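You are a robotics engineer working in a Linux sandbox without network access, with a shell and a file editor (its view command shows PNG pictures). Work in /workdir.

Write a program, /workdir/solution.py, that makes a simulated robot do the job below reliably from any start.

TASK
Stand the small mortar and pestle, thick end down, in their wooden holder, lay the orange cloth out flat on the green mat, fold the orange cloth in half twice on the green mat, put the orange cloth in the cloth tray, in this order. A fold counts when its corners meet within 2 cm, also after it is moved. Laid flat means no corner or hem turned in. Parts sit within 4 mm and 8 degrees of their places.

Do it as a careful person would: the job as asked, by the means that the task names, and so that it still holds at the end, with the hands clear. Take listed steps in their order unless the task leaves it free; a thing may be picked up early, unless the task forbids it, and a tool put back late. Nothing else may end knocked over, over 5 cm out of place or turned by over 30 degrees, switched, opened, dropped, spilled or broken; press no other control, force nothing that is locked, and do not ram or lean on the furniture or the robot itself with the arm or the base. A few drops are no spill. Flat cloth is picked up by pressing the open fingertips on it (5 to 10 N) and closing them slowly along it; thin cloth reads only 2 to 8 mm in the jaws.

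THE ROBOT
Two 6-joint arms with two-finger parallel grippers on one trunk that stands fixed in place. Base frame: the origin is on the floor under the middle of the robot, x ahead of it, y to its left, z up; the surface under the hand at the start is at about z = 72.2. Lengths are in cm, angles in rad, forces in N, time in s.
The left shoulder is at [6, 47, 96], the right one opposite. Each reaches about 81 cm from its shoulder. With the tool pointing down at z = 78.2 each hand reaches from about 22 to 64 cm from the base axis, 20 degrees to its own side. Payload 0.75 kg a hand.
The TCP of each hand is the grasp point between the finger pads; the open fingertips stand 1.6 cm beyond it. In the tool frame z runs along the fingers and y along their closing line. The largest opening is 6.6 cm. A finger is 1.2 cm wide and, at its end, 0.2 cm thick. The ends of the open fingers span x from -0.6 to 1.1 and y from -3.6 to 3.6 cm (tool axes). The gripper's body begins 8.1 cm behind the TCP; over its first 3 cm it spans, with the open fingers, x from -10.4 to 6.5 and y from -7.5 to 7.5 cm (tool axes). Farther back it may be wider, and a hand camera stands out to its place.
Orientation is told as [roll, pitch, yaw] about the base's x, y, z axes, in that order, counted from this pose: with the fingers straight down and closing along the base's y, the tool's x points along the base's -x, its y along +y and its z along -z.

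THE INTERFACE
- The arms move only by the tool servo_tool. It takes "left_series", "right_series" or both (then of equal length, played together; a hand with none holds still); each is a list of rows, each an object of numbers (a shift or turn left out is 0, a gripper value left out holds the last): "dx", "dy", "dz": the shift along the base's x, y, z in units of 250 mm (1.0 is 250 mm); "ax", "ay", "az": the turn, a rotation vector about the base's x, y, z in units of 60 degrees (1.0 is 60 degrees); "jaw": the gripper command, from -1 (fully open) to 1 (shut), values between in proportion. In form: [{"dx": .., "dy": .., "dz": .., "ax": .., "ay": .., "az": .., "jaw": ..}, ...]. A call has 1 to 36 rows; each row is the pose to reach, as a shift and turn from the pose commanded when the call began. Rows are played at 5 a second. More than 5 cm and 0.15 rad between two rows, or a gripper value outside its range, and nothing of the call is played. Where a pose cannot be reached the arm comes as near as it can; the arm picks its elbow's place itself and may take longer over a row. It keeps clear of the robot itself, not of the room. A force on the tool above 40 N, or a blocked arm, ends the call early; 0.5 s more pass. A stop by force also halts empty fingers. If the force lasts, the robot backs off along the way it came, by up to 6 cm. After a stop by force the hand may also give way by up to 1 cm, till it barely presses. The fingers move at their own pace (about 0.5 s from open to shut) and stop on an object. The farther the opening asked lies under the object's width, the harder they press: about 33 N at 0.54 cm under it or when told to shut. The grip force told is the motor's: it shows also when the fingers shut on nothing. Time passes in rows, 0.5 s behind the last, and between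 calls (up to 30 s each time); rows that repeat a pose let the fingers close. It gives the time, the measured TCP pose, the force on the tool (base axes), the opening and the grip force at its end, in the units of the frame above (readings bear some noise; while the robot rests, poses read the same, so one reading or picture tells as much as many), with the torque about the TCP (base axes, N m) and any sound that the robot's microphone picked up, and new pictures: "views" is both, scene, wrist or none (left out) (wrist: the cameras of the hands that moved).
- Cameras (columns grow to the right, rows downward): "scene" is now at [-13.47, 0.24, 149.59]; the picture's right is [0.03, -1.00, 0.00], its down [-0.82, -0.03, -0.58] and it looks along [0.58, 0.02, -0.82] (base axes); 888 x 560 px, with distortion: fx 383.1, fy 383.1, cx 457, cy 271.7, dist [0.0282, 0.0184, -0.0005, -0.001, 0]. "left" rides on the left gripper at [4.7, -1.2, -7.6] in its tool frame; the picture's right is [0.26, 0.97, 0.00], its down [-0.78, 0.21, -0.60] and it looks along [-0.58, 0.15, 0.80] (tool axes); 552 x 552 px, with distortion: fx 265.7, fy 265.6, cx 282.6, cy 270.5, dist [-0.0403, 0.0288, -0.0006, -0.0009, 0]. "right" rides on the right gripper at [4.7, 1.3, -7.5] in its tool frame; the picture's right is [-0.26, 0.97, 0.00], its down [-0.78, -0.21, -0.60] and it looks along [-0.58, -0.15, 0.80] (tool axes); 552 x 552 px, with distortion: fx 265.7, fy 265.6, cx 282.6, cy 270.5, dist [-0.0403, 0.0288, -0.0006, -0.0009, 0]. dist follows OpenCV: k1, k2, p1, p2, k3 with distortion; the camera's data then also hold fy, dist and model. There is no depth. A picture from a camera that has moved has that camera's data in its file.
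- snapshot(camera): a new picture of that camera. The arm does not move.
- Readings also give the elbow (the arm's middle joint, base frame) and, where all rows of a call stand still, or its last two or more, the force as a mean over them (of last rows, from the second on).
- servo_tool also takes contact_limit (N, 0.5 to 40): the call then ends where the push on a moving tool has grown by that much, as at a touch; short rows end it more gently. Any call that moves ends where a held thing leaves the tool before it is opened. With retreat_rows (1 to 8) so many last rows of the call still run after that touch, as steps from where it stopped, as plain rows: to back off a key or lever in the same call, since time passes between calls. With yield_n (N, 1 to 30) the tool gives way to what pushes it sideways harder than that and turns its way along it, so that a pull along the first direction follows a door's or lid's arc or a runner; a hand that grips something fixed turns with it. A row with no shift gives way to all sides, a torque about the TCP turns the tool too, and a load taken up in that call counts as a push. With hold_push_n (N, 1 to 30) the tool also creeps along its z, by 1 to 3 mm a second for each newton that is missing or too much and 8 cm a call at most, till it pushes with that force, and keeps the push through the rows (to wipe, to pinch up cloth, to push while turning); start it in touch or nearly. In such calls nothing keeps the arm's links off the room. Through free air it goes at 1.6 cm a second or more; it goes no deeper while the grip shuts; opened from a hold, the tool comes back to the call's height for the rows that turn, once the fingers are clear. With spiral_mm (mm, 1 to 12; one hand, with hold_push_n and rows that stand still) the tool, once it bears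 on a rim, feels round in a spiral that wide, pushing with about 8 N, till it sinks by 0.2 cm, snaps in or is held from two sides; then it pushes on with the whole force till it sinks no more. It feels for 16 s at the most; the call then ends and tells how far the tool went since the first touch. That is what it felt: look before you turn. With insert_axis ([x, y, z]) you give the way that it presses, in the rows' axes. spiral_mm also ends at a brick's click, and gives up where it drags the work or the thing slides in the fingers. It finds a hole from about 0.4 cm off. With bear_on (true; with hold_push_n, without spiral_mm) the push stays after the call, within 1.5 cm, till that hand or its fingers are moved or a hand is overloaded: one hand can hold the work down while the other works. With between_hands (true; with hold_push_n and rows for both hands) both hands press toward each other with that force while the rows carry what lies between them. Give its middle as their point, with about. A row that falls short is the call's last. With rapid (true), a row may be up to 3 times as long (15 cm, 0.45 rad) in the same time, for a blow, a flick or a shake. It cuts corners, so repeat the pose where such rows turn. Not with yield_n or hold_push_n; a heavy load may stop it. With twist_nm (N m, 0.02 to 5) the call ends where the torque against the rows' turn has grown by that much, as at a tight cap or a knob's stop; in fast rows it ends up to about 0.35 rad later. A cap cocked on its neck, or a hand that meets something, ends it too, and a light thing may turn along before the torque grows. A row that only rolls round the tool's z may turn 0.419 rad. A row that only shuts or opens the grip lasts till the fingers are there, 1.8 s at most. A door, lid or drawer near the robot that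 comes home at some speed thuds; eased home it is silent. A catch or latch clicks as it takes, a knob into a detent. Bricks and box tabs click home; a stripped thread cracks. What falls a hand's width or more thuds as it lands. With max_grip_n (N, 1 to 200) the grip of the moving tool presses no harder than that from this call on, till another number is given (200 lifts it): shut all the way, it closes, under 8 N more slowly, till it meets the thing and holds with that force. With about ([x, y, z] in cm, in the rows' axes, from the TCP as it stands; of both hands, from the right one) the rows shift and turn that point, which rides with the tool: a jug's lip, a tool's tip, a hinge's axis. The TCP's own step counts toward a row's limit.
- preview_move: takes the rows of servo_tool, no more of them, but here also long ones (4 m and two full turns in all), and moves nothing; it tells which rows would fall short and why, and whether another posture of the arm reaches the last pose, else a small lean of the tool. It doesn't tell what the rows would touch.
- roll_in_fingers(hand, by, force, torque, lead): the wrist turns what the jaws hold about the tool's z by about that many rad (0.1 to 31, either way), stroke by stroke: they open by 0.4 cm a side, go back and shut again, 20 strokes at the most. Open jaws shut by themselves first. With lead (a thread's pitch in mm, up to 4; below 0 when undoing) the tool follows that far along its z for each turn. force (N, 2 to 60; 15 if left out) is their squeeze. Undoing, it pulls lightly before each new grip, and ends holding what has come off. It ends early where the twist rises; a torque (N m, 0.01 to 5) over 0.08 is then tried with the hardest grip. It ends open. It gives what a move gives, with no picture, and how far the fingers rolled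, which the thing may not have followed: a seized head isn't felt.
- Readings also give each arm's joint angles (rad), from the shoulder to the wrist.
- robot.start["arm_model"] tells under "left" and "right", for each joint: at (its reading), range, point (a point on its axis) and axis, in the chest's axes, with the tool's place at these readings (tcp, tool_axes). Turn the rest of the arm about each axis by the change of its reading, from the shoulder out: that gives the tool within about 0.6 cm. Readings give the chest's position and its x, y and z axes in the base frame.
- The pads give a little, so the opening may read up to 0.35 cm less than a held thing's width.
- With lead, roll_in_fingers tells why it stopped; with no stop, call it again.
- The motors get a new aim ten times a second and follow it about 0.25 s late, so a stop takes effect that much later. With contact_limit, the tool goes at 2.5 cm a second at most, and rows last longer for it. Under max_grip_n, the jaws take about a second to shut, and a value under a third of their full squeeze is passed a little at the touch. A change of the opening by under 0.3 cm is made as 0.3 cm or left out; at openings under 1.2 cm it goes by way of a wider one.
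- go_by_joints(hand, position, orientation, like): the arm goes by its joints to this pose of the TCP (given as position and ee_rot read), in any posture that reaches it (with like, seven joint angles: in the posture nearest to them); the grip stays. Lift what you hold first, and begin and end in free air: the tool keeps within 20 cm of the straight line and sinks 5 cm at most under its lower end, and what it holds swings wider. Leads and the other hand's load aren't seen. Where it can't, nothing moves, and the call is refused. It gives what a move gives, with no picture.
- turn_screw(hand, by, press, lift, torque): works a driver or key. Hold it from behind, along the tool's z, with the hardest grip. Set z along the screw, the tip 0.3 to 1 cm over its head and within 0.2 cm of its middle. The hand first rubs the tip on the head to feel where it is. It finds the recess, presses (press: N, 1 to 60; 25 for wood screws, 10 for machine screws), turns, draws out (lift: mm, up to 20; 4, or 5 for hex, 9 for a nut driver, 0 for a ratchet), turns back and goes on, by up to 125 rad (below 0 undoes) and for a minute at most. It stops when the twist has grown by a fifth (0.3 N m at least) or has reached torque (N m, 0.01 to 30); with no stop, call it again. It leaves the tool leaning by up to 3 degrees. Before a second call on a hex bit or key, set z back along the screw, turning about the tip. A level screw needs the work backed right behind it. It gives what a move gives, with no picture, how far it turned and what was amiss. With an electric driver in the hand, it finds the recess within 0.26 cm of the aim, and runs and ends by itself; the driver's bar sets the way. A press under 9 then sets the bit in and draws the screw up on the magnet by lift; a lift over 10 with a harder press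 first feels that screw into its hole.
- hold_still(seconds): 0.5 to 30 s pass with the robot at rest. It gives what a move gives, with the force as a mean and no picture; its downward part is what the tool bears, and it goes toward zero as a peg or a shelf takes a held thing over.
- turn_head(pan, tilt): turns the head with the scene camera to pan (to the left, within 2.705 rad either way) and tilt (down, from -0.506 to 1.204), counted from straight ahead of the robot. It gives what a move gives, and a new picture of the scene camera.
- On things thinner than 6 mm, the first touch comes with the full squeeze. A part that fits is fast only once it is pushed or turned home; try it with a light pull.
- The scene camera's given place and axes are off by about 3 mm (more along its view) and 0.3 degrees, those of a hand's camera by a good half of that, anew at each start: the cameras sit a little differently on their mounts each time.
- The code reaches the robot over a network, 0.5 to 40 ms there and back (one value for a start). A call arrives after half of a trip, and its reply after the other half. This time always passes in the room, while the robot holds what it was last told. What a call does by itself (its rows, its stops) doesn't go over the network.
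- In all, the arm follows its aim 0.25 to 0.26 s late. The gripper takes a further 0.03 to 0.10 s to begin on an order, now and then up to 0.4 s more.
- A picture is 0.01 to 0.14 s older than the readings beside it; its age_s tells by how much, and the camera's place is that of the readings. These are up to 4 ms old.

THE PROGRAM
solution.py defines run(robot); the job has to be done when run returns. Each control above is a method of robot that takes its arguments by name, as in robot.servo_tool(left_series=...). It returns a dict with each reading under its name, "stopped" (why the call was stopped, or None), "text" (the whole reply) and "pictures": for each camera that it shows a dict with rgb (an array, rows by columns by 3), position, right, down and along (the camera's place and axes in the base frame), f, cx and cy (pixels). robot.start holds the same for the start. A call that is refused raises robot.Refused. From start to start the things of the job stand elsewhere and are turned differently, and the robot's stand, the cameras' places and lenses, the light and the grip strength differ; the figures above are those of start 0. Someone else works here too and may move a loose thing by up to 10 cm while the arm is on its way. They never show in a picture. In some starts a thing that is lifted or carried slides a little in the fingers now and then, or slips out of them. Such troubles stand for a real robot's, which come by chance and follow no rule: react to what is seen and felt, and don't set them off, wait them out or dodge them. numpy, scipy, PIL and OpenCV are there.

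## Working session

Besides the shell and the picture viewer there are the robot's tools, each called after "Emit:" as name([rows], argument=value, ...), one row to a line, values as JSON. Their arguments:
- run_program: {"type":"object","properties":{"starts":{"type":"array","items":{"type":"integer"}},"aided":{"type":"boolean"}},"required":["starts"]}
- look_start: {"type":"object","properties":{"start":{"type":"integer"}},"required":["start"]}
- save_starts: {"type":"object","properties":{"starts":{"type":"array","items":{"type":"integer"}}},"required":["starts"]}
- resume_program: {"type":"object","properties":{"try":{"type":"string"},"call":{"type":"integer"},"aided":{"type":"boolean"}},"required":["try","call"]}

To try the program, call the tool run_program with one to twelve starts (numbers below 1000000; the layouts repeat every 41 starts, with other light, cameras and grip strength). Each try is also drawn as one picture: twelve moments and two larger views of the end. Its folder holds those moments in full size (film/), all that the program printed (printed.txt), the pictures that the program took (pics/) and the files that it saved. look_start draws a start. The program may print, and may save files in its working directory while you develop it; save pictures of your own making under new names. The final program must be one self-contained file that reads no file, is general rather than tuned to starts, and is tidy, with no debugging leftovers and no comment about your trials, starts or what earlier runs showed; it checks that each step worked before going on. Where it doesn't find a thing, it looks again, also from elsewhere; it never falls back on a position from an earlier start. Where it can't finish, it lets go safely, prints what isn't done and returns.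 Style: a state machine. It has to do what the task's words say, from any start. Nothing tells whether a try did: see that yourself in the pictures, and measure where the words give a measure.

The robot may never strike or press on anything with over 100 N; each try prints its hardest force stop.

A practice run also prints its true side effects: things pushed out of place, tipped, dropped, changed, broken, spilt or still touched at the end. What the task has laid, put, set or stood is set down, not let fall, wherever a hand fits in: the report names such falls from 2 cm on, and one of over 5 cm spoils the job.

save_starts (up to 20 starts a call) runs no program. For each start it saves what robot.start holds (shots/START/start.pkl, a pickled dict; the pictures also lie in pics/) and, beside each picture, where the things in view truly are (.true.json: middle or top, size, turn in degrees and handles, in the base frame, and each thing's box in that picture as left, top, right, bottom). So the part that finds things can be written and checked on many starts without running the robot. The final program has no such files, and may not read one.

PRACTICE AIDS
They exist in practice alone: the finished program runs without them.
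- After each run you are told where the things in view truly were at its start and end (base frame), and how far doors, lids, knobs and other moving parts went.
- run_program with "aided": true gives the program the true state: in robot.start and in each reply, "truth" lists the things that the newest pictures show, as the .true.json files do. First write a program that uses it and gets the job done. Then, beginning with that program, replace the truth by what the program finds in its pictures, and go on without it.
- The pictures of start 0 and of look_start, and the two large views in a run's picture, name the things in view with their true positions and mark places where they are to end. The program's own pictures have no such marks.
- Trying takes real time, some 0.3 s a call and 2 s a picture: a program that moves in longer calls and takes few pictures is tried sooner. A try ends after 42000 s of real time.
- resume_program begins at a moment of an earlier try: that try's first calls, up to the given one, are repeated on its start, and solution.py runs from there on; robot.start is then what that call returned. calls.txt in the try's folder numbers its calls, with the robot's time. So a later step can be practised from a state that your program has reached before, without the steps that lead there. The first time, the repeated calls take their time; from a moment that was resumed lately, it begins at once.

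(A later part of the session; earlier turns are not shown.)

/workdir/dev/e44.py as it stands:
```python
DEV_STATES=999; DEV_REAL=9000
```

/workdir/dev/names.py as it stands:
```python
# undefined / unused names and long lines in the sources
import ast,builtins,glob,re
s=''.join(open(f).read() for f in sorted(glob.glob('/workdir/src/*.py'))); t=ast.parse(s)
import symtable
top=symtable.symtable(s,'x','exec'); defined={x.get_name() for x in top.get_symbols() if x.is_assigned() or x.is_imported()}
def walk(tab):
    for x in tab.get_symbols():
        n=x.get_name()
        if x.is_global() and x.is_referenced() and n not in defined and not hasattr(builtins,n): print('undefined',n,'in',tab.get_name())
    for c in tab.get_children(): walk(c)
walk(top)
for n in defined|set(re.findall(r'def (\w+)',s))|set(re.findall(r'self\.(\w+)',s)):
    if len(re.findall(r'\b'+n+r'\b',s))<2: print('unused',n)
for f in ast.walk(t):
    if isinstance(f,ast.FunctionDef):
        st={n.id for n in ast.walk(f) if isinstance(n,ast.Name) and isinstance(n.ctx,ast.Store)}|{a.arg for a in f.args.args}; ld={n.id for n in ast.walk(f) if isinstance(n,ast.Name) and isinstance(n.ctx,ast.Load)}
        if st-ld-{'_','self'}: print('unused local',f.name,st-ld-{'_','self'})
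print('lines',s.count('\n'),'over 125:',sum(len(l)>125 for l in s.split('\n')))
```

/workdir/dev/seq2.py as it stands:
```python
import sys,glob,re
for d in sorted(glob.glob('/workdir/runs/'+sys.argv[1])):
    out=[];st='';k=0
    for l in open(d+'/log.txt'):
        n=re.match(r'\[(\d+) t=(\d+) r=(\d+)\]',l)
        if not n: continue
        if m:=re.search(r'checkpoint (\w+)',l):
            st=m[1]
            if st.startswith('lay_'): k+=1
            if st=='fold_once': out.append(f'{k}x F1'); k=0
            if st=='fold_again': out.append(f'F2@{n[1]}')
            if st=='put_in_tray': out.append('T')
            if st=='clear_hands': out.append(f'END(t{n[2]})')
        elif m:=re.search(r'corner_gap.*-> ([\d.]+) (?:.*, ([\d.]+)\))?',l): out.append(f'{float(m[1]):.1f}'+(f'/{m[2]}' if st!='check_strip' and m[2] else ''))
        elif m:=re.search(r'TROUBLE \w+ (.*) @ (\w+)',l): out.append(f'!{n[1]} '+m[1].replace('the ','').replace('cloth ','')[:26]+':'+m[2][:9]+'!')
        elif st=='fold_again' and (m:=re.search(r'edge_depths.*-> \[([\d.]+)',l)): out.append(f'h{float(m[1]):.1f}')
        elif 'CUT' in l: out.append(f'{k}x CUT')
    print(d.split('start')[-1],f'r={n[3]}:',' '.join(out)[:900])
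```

View /tmp/m.png

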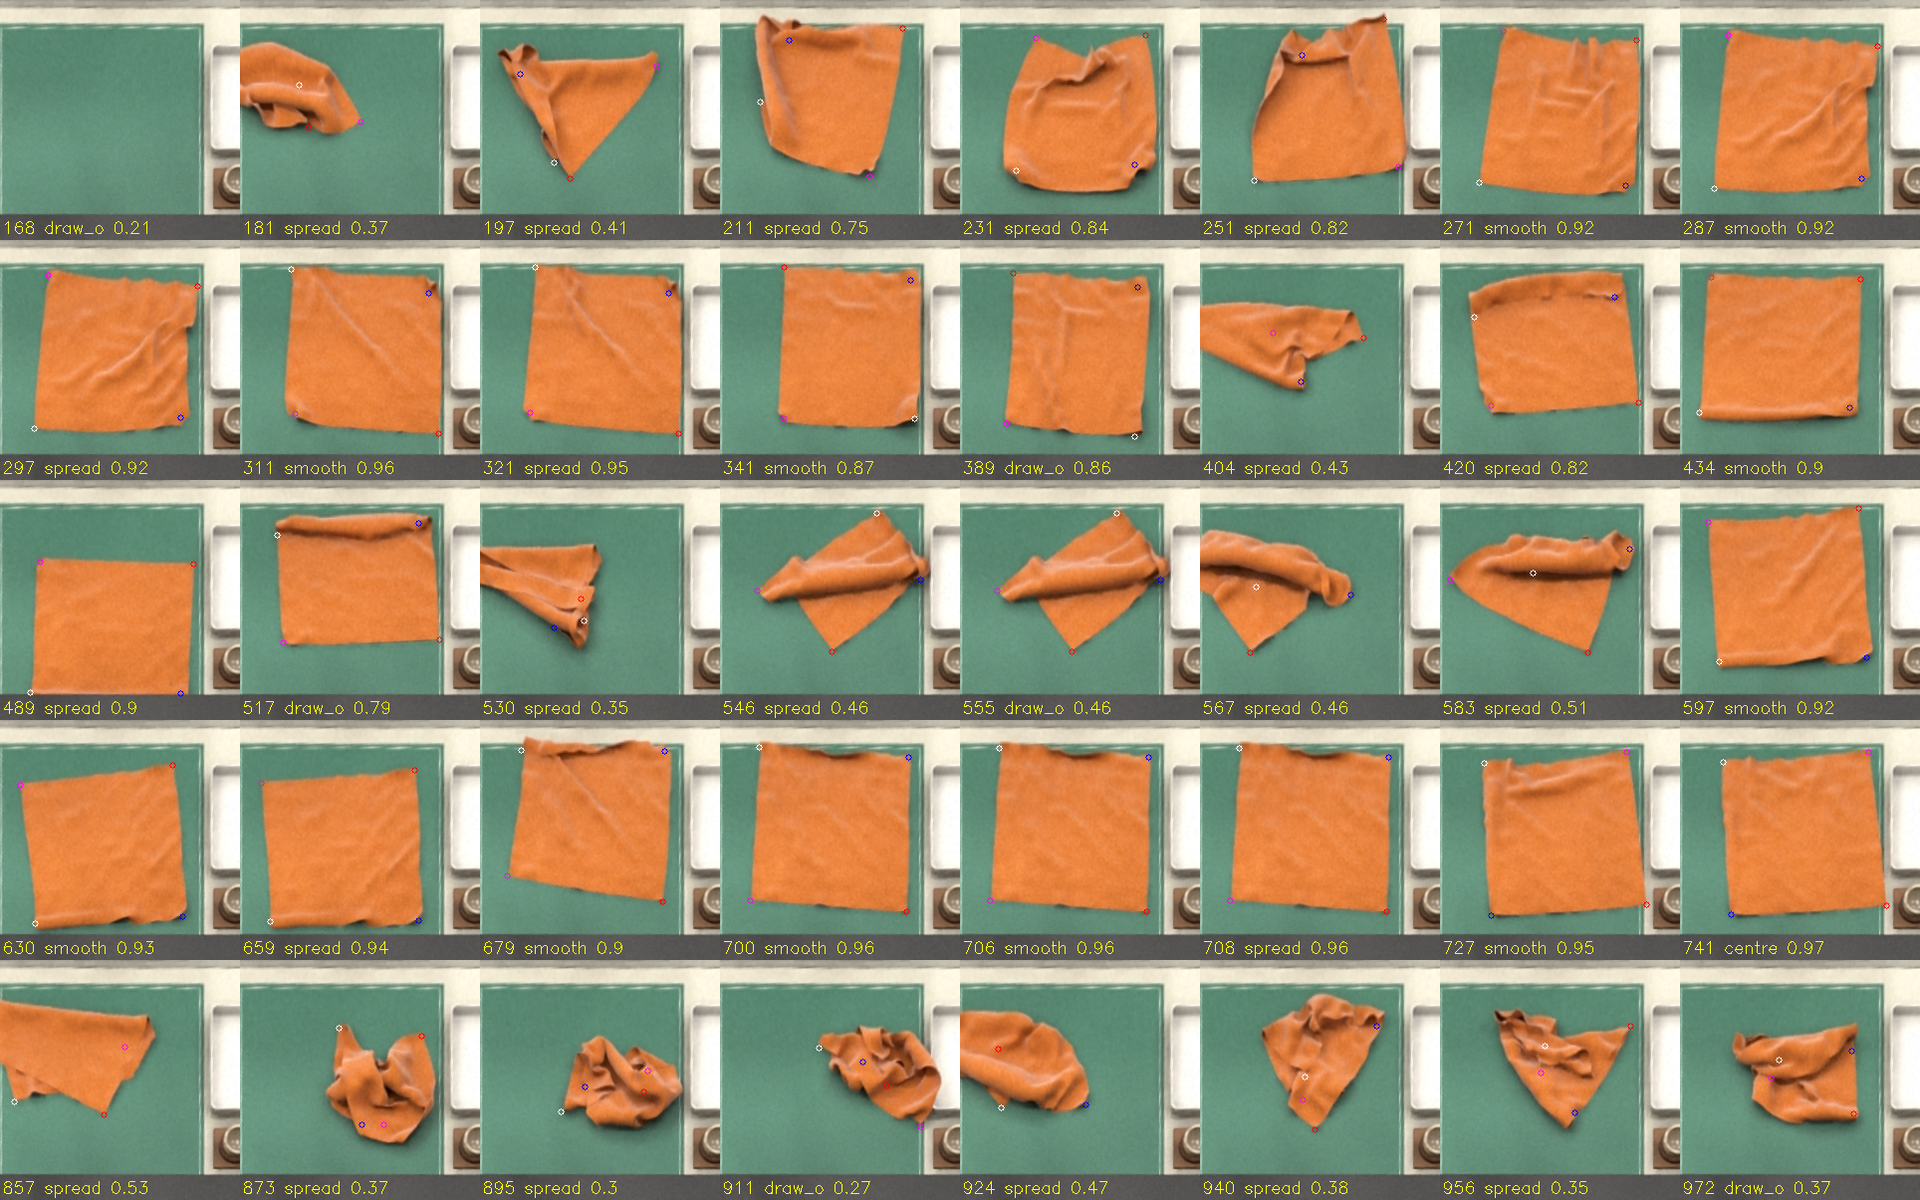

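```bash
cd /workdir; echo 'DEV_STATES=999; DEV_REAL=4800' > dev/e44.py; python3 dev/names.py; dev/b dev/e44.py; cp -r src dev/src_v109
```

```text
lines 2364 over 125: 0
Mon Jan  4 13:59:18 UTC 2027
```

Emit:
run_program(starts=[144,145,146,147,148,149,150,151,152,205,206,207], aided=true)

```text
start 144: the program ran to its end; ended at 759 s after 467 calls; force stops 0; side effects: none; picture: runs/109_start144/film.png
truly, at the start (base frame, cm): small cream mortar middle [32.0, 36.7, 73.7], turned -96.0 degrees; small cream pestle middle [23.7, 37.1, 75.5], turned -73.0 degrees; orange cloth middle [48.7, 45.0, 74.2], its own corners [[55.9, 42.3, 72.3], [49.0, 36.3, 72.1], [49.4, 40.2, 80.1], [50.8, 58.2, 72.1]], 23% lying open; green mat top [41.5, 8.0, 72.2], turned -90.0 degrees; cloth tray top [45.0, -24.5, 72.4], turned -90.0 degrees; wooden mortar holder middle [28.0, -23.5, 73.7], turned -90.0 degrees; cloth tray middle [45.0, -24.5, 73.2], turned -90.0 degrees
truly, at the end (base frame, cm): small cream mortar middle [28.2, -19.0, 74.5], turned -94.0 degrees; small cream pestle middle [28.1, -28.1, 76.3], turned -73.0 degrees; orange cloth middle [44.3, -25.8, 72.8], its own corners [[35.5, -19.5, 73.3], [35.5, -20.3, 72.5], [35.6, -20.2, 72.6], [35.8, -18.9, 72.6]], 26% lying open; green mat top [41.5, 8.0, 72.2], turned -90.0 degrees; cloth tray top [45.0, -24.5, 72.4], turned -90.0 degrees; wooden mortar holder middle [28.1, -23.3, 73.7], turned -91.0 degrees; cloth tray middle [45.0, -24.5, 73.2], turned -90.0 degrees

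start 145: the program ran to its end; ended at 1568 s after 783 calls; force stops 0; side effects: none; picture: runs/109_start145/film.png
truly, at the start (base frame, cm): small cream mortar middle [27.4, 37.4, 73.7], turned -82.0 degrees; small cream pestle middle [31.6, 47.9, 75.5], turned 177.0 degrees; orange cloth middle [47.9, 44.7, 74.2], its own corners [[54.5, 42.7, 72.1], [48.3, 34.3, 72.1], [47.2, 45.9, 79.7], [47.5, 57.7, 72.1]], 23% lying open; green mat top [41.5, 8.0, 72.2], turned -90.0 degrees; cloth tray top [45.0, -24.5, 72.4], turned -90.0 degrees; wooden mortar holder middle [28.0, -23.5, 73.7], turned -90.0 degrees; cloth tray middle [45.0, -24.5, 73.2], turned -90.0 degrees
truly, at the end (base frame, cm): small cream mortar middle [28.0, -19.3, 74.5], turned -83.0 degrees; small cream pestle middle [27.8, -28.4, 76.3], turned 179.0 degrees; orange cloth middle [41.5, 6.2, 72.9], its own corners [[45.9, 20.5, 75.4], [46.0, 19.0, 74.6], [45.5, -8.2, 73.6], [43.4, -8.5, 73.8]], 34% lying open; green mat top [41.5, 8.0, 72.2], turned -90.0 degrees; cloth tray top [45.0, -24.5, 72.4], turned -90.0 degrees; wooden mortar holder middle [27.9, -23.5, 73.7], turned -91.0 degrees; cloth tray middle [45.0, -24.5, 73.2], turned -90.0 degrees

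start 146: the program ran to its end; ended at 938 s after 531 calls; force stops 0; side effects: none; picture: runs/109_start146/film.png
truly, at the start (base frame, cm): small cream mortar middle [23.4, 31.2, 73.7], turned -99.0 degrees; small cream pestle middle [24.2, 42.8, 75.5], turned 47.0 degrees; orange cloth middle [39.4, 36.1, 74.1], its own corners [[46.3, 33.0, 72.1], [38.9, 25.6, 72.1], [33.5, 34.7, 74.4], [41.8, 49.3, 72.1]], 20% lying open; green mat top [36.5, 3.0, 72.2], turned -90.0 degrees; cloth tray top [40.0, -29.5, 72.4], turned -90.0 degrees; wooden mortar holder middle [23.0, -28.5, 73.7], turned -90.0 degrees; cloth tray middle [40.0, -29.5, 73.2], turned -90.0 degrees
truly, at the end (base frame, cm): small cream mortar middle [23.0, -24.4, 74.5], turned -113.0 degrees; small cream pestle middle [23.0, -33.5, 76.3], turned 47.0 degrees; orange cloth middle [39.9, -31.3, 72.9], its own corners [[32.1, -23.9, 72.6], [32.1, -24.2, 72.8], [31.7, -24.8, 72.5], [31.8, -24.6, 72.6]], 26% lying open; green mat top [36.5, 3.0, 72.2], turned -90.0 degrees; cloth tray top [40.0, -29.5, 72.4], turned -90.0 degrees; wooden mortar holder middle [22.9, -28.6, 73.7], turned -90.0 degrees; cloth tray middle [40.0, -29.5, 73.2], turned -90.0 degrees

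start 147: the program ran to its end; ended at 817 s after 508 calls; force stops 0; side effects: none; picture: runs/109_start147/film.png
truly, at the start (base frame, cm): small cream mortar middle [26.5, 34.6, 73.7], turned -98.0 degrees; small cream pestle middle [31.6, 43.9, 75.5], turned 171.0 degrees; orange cloth middle [44.3, 43.6, 74.3], its own corners [[50.4, 43.7, 72.6], [44.3, 34.5, 72.1], [38.8, 43.2, 73.4], [43.5, 56.9, 72.1]], 20% lying open; green mat top [41.5, 8.0, 72.2], turned -90.0 degrees; cloth tray top [45.0, -24.5, 72.4], turned -90.0 degrees; wooden mortar holder middle [28.0, -23.5, 73.7], turned -90.0 degrees; cloth tray middle [45.0, -24.5, 73.2], turned -90.0 degrees
truly, at the end (base frame, cm): small cream mortar middle [28.2, -19.2, 74.5], turned -95.0 degrees; small cream pestle middle [28.0, -28.3, 76.3], turned -176.0 degrees; orange cloth middle [45.3, -25.3, 72.8], its own corners [[37.9, -17.5, 72.9], [37.9, -17.7, 72.7], [37.9, -18.1, 73.2], [37.9, -17.5, 73.1]], 27% lying open; green mat top [41.5, 8.0, 72.2], turned -90.0 degrees; cloth tray top [45.0, -24.5, 72.4], turned -90.0 degrees; wooden mortar holder middle [28.0, -23.5, 73.7], turned -91.0 degrees; cloth tray middle [45.0, -24.5, 73.2], turned -90.0 degrees

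start 148: the program ran to its end; ended at 1627 s after 848 calls; force stops 0; side effects: none; picture: runs/109_start148/film.png
truly, at the start (base frame, cm): small cream mortar middle [22.4, 32.0, 73.7], turned -85.0 degrees; small cream pestle middle [27.9, 29.2, 75.5], turned 91.0 degrees; orange cloth middle [40.1, 38.3, 74.0], its own corners [[45.6, 35.0, 72.1], [37.1, 31.1, 72.1], [50.0, 36.7, 74.7], [42.9, 52.0, 72.1]], 27% lying open; green mat top [36.5, 3.0, 72.2], turned -90.0 degrees; cloth tray top [40.0, -29.5, 72.4], turned -90.0 degrees; wooden mortar holder middle [23.0, -28.5, 73.7], turned -90.0 degrees; cloth tray middle [40.0, -29.5, 73.2], turned -90.0 degrees
truly, at the end (base frame, cm): small cream mortar middle [23.2, -24.0, 74.5], turned -87.0 degrees; small cream pestle middle [23.0, -33.1, 76.3], turned 91.0 degrees; orange cloth middle [39.0, 0.5, 73.4], its own corners [[33.8, -13.1, 72.8], [42.3, 10.2, 73.2], [35.6, 12.8, 72.5], [43.2, -10.6, 72.7]], 36% lying open; green mat top [36.5, 3.0, 72.2], turned -90.0 degrees; cloth tray top [40.0, -29.5, 72.4], turned -90.0 degrees; wooden mortar holder middle [23.1, -28.3, 73.7], turned -91.0 degrees; cloth tray middle [40.0, -29.5, 73.2], turned -90.0 degrees

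start 149: the program ran to its end; ended at 1615 s after 858 calls; force stops 0; side effects: none; picture: runs/109_start149/film.png
truly, at the start (base frame, cm): small cream mortar middle [30.4, 38.4, 73.7], turned -175.0 degrees; small cream pestle middle [36.5, 48.8, 75.5], turned 119.0 degrees; orange cloth middle [45.7, 37.7, 74.0], its own corners [[51.0, 32.7, 72.9], [42.3, 31.0, 72.1], [45.5, 35.7, 80.7], [52.6, 50.1, 72.1]], 24% lying open; green mat top [41.5, 3.0, 72.2], turned -90.0 degrees; cloth tray top [45.0, -29.5, 72.4], turned -90.0 degrees; wooden mortar holder middle [28.0, -28.5, 73.7], turned -90.0 degrees
truly, at the end (base frame, cm): small cream mortar middle [27.8, -24.3, 74.5], turned -180.0 degrees; small cream pestle middle [27.9, -33.4, 76.3], turned 120.0 degrees; orange cloth middle [45.7, -30.1, 72.8], its own corners [[37.6, -23.3, 72.7], [37.6, -23.4, 72.5], [37.8, -23.1, 73.6], [38.1, -22.7, 72.8]], 26% lying open; green mat top [41.5, 3.0, 72.2], turned -90.0 degrees; cloth tray top [45.0, -29.5, 72.4], turned -90.0 degrees; wooden mortar holder middle [28.0, -28.5, 73.7], turned -90.0 degrees; cloth tray middle [45.0, -29.5, 73.2], turned -90.0 degrees

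start 150: the program ran to its end; ended at 1747 s after 875 calls; force stops 0; side effects: none; picture: runs/109_start150/film.png
truly, at the start (base frame, cm): small cream mortar middle [29.4, 37.3, 73.7], turned -62.0 degrees; small cream pestle middle [24.2, 47.9, 75.5], turned 59.0 degrees; orange cloth middle [46.8, 40.9, 74.4], its own corners [[53.6, 37.8, 72.6], [46.1, 33.1, 72.1], [43.5, 36.6, 76.5], [49.0, 53.4, 72.1]], 20% lying open; green mat top [41.5, 8.0, 72.2], turned -90.0 degrees; cloth tray top [45.0, -24.5, 72.4], turned -90.0 degrees; wooden mortar holder middle [28.0, -23.5, 73.7], turned -90.0 degrees; cloth tray middle [45.0, -24.5, 73.2], turned -90.0 degrees
truly, at the end (base frame, cm): small cream mortar middle [27.9, -19.3, 74.5], turned -60.0 degrees; small cream pestle middle [27.9, -28.2, 76.3], turned 47.0 degrees; orange cloth middle [45.2, 2.7, 72.8], its own corners [[64.0, 13.3, 73.4], [37.6, 12.1, 72.3], [27.2, -10.8, 72.6], [58.4, -9.2, 72.4]], 74% lying open; green mat top [41.5, 8.0, 72.2], turned -90.0 degrees; cloth tray top [45.0, -24.5, 72.4], turned -90.0 degrees; wooden mortar holder middle [28.0, -23.4, 73.7], turned -90.0 degrees; cloth tray middle [45.0, -24.5, 73.2], turned -90.0 degrees

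start 151: the program ran to its end; ended at 1041 s after 624 calls; force stops 0; side effects: none; picture: runs/109_start151/film.png
truly, at the start (base frame, cm): small cream mortar middle [24.0, 21.6, 73.7], turned 74.0 degrees; small cream pestle middle [30.7, 38.6, 75.5], turned -105.0 degrees; orange cloth middle [41.3, 28.0, 74.2], its own corners [[47.6, 24.4, 72.1], [39.8, 19.8, 72.1], [38.5, 30.0, 77.9], [43.3, 41.9, 72.1]], 22% lying open; green mat top [36.5, -7.0, 72.2], turned -90.0 degrees; cloth tray top [40.0, -39.5, 72.4], turned -90.0 degrees; cloth tray middle [40.0, -39.5, 73.2], turned -90.0 degrees; wooden mortar holder middle [23.0, -38.5, 73.7], turned -90.0 degrees; leaflet middle [71.1, -4.0, 85.3], turned 90.0 degrees
truly, at the end (base frame, cm): small cream mortar middle [22.6, -34.6, 74.5], turned 89.0 degrees; small cream pestle middle [22.7, -43.6, 76.3], turned -105.0 degrees; orange cloth middle [40.0, -40.2, 72.8], its own corners [[32.4, -32.8, 72.9], [32.7, -32.5, 73.4], [32.7, -32.8, 73.8], [32.2, -33.3, 72.5]], 26% lying open; green mat top [36.5, -7.0, 72.2], turned -90.0 degrees; cloth tray top [40.0, -39.5, 72.4], turned -90.0 degrees; wooden mortar holder middle [22.7, -38.8, 73.7], turned -90.0 degrees; cloth tray middle [40.0, -39.5, 73.2], turned -90.0 degrees

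start 152: the program ran to its end; ended at 810 s after 468 calls; force stops 0; side effects: none; picture: runs/109_start152/film.png
truly, at the start (base frame, cm): small cream mortar middle [30.8, 37.9, 73.7], turned -80.0 degrees; small cream pestle middle [25.8, 45.3, 75.5], turned -67.0 degrees; orange cloth middle [44.9, 42.1, 74.1], its own corners [[51.0, 38.2, 72.1], [42.0, 34.8, 72.1], [40.7, 42.4, 78.9], [50.4, 54.6, 72.2]], 21% lying open; green mat top [41.5, 8.0, 72.2], turned -90.0 degrees; cloth tray top [45.0, -24.5, 72.4], turned -90.0 degrees; wooden mortar holder middle [28.0, -23.5, 73.7], turned -90.0 degrees; cloth tray middle [45.0, -24.5, 73.2], turned -90.0 degrees
truly, at the end (base frame, cm): small cream mortar middle [28.2, -19.1, 74.5], turned -79.0 degrees; small cream pestle middle [28.2, -28.0, 76.3], turned -66.0 degrees; orange cloth middle [45.6, -24.8, 72.8], its own corners [[38.4, -17.1, 72.9], [38.6, -17.0, 73.3], [38.5, -18.0, 73.9], [38.0, -16.8, 72.8]], 26% lying open; green mat top [41.5, 8.0, 72.2], turned -90.0 degrees; cloth tray top [45.0, -24.5, 72.4], turned -90.0 degrees; wooden mortar holder middle [28.1, -23.3, 73.7], turned -90.0 degrees; cloth tray middle [45.0, -24.5, 73.2], turned -90.0 degrees

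start 205: the program ran to its end; ended at 1120 s after 645 calls; force stops 0; side effects: none; picture: runs/109_start205/film.png
truly, at the start (base frame, cm): small cream mortar middle [32.1, 36.3, 73.7], turned 0.0 degrees; small cream pestle middle [24.6, 53.8, 75.5], turned 50.0 degrees; orange cloth middle [47.8, 42.5, 74.2], its own corners [[53.9, 39.0, 72.4], [45.2, 35.8, 72.1], [47.1, 39.7, 79.6], [51.4, 54.2, 72.1]], 23% lying open; green mat top [41.5, 8.0, 72.2], turned -90.0 degrees; cloth tray top [45.0, -24.5, 72.4], turned -90.0 degrees; wooden mortar holder middle [28.0, -23.5, 73.7], turned -90.0 degrees; cloth tray middle [45.0, -24.5, 73.2], turned -90.0 degrees
truly, at the end (base frame, cm): small cream mortar middle [28.2, -19.1, 74.5], turned 1.0 degrees; small cream pestle middle [28.1, -28.2, 76.3], turned 54.0 degrees; orange cloth middle [45.2, -25.0, 72.8], its own corners [[38.3, -17.2, 72.9], [37.7, -18.2, 73.0], [37.7, -17.6, 72.5], [37.4, -17.4, 72.9]], 26% lying open; green mat top [41.5, 8.0, 72.2], turned -90.0 degrees; cloth tray top [45.0, -24.5, 72.4], turned -90.0 degrees; wooden mortar holder middle [28.1, -23.4, 73.7], turned -91.0 degrees; cloth tray middle [45.0, -24.5, 73.2], turned -90.0 degrees

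start 206: the program ran to its end; ended at 1634 s after 798 calls; force stops 0; side effects: none; picture: runs/109_start206/film.png
truly, at the start (base frame, cm): small cream mortar middle [27.0, 35.4, 73.7], turned -101.0 degrees; small cream pestle middle [26.9, 50.8, 75.5], turned -38.0 degrees; orange cloth middle [40.0, 44.3, 74.1], its own corners [[47.2, 44.2, 72.1], [41.4, 35.3, 72.1], [36.5, 46.5, 77.0], [36.4, 57.1, 72.3]], 20% lying open; green mat top [36.5, 8.0, 72.2], turned -90.0 degrees; cloth tray top [40.0, -24.5, 72.4], turned -90.0 degrees; wooden mortar holder middle [23.0, -23.5, 73.7], turned -90.0 degrees; cloth tray middle [40.0, -24.5, 73.2], turned -90.0 degrees
truly, at the end (base frame, cm): small cream mortar middle [22.9, -19.3, 74.5], turned -100.0 degrees; small cream pestle middle [23.0, -28.3, 76.3], turned -34.0 degrees; orange cloth middle [45.7, 3.0, 72.7], its own corners [[39.5, -12.2, 72.9], [27.6, 12.1, 73.6], [56.9, 18.4, 72.7], [57.8, -7.8, 74.0]], 79% lying open; green mat top [36.5, 8.0, 72.2], turned -90.0 degrees; cloth tray top [40.0, -24.5, 72.4], turned -90.0 degrees; wooden mortar holder middle [23.0, -23.5, 73.7], turned -90.0 degrees; cloth tray middle [40.0, -24.5, 73.2], turned -90.0 degrees

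start 207: the program ran to its end; ended at 1614 s after 864 calls; force stops 0; side effects: none; picture: runs/109_start207/film.png
truly, at the start (base frame, cm): small cream mortar middle [27.3, 23.6, 73.7], turned -104.0 degrees; small cream pestle middle [28.9, 34.0, 75.5], turned -71.0 degrees; orange cloth middle [34.4, 29.0, 74.3], its own corners [[40.5, 27.0, 72.3], [33.2, 20.1, 72.1], [30.8, 25.4, 75.9], [38.0, 41.0, 72.2]], 20% lying open; green mat top [36.5, -7.0, 72.2], turned -90.0 degrees; cloth tray top [40.0, -39.5, 72.4], turned -90.0 degrees
truly, at the end (base frame, cm): small cream mortar middle [22.9, -34.3, 74.5], turned -118.0 degrees; small cream pestle middle [23.0, -43.3, 76.3], turned -85.0 degrees; orange cloth middle [39.4, -39.2, 72.9], its own corners [[31.7, -32.0, 72.7], [32.8, -30.9, 72.5], [32.4, -31.3, 73.4], [31.6, -31.9, 72.5]], 26% lying open; green mat top [36.5, -7.0, 72.2], turned -90.0 degrees; cloth tray top [40.0, -39.5, 72.4], turned -90.0 degrees; wooden mortar holder middle [23.0, -38.5, 73.7], turned -90.0 degrees; cloth tray middle [40.0, -39.5, 73.2], turned -90.0 degrees
```

```bash
cd /workdir; python3 dev/seq2.py '109*'
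```

```text
144 r=2232: 4x F1 1.2 1.8 1x F1 1.1 0.8 F2@366 h0.3 1.3/1.4 1.5/1.4 T 1.0/1.4 END(t756)
145 r=4813: 17x F1 1.5 2.9 2x F1 1.5 2.9 1x F1 1.1 1.7 1x CUT
146 r=2497: 7x F1 1.6 0.9 F2@436 h0.0 1.4/0.9 1.5/0.9 T 0.9/1.0 END(t934)
147 r=2388: !72 mortar is not where it was:seat_piec! !137 pestle slipped out of fing:relay_pie! 7x F1 1.7 1.0 F2@413 h0.0 1.4/0.6 0.7/0.6 T 1.0/0.7 END(t814)
148 r=4881: 3x F1 1.5 1.6 5x F1 0.6 0.9 F2@483 h0.0 1.7/1.9 3x F1 1.6 1.7 4x F1 1.2 1.9 3x CUT
149 r=4732: 4x F1 0.7 1.9 1x F1 0.6 1.4 F2@376 h0.7 3.4/4.3 3x F1 1.9 8x F1 1.6 1.0 F2@759 h0.6 0.8/0.9 0.6/0.9 T 0.9/1.2 END(t1612)
150 r=4875: !50 mortar is not where it was:relay_pie! 26x CUT
151 r=2845: !48 mortar is not where it was:relay_pie! !76 mortar slipped out of fing:relay_pie! !168 pestle slipped out of fing:relay_pie! 6x F1 0.7 0.9 F2@524 h0.5 0.6/1.2 0.7/1.2 T 1.4/1.5 END(t1038)
152 r=2529: 8x F1 0.6 0.8 F2@366 h0.8 1.4/1.4 1.3/1.4 T 2.1/1.7 END(t807)
205 r=3394: !79 mortar is not where it was:seat_piec! 7x F1 1.0 1.6 1x F1 1.5 0.8 F2@417 h2.5 !455 layers of slid apart:fold_agai! 3x F1 0.7 1.0 F2@549 h0.9 1.0/1.1 1.2/1.1 T 1.2/1.2 END(t1117)
206 r=4865: 23x CUT
207 r=4707: 11x F1 0.9 0.6 F2@529 !579 is not where it was:fold_agai! 4x F1 1.8 0.7 F2@766 h0.5 1.4/1.6 0.7/1.6 T 1.5/1.6 END(t1611)
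```

```bash
cd /workdir; ls; ls runs | tail -15; wc -l src/*.py
```

```text
__pycache__
dev
pics
runs
shots
solution.py
src
start0
106_start103
107_start103
108_start103
109_start144
109_start145
109_start146
109_start147
109_start148
109_start149
109_start150
109_start151
109_start152
109_start205
109_start206
109_start207
   416 src/10_core.py
   217 src/20_mat.py
   104 src/30_bench.py
   240 src/40_pieces.py
   153 src/45_stand.py
   216 src/50_cloth.py
   375 src/60_handle.py
   643 src/80_job.py
  2364 total
```

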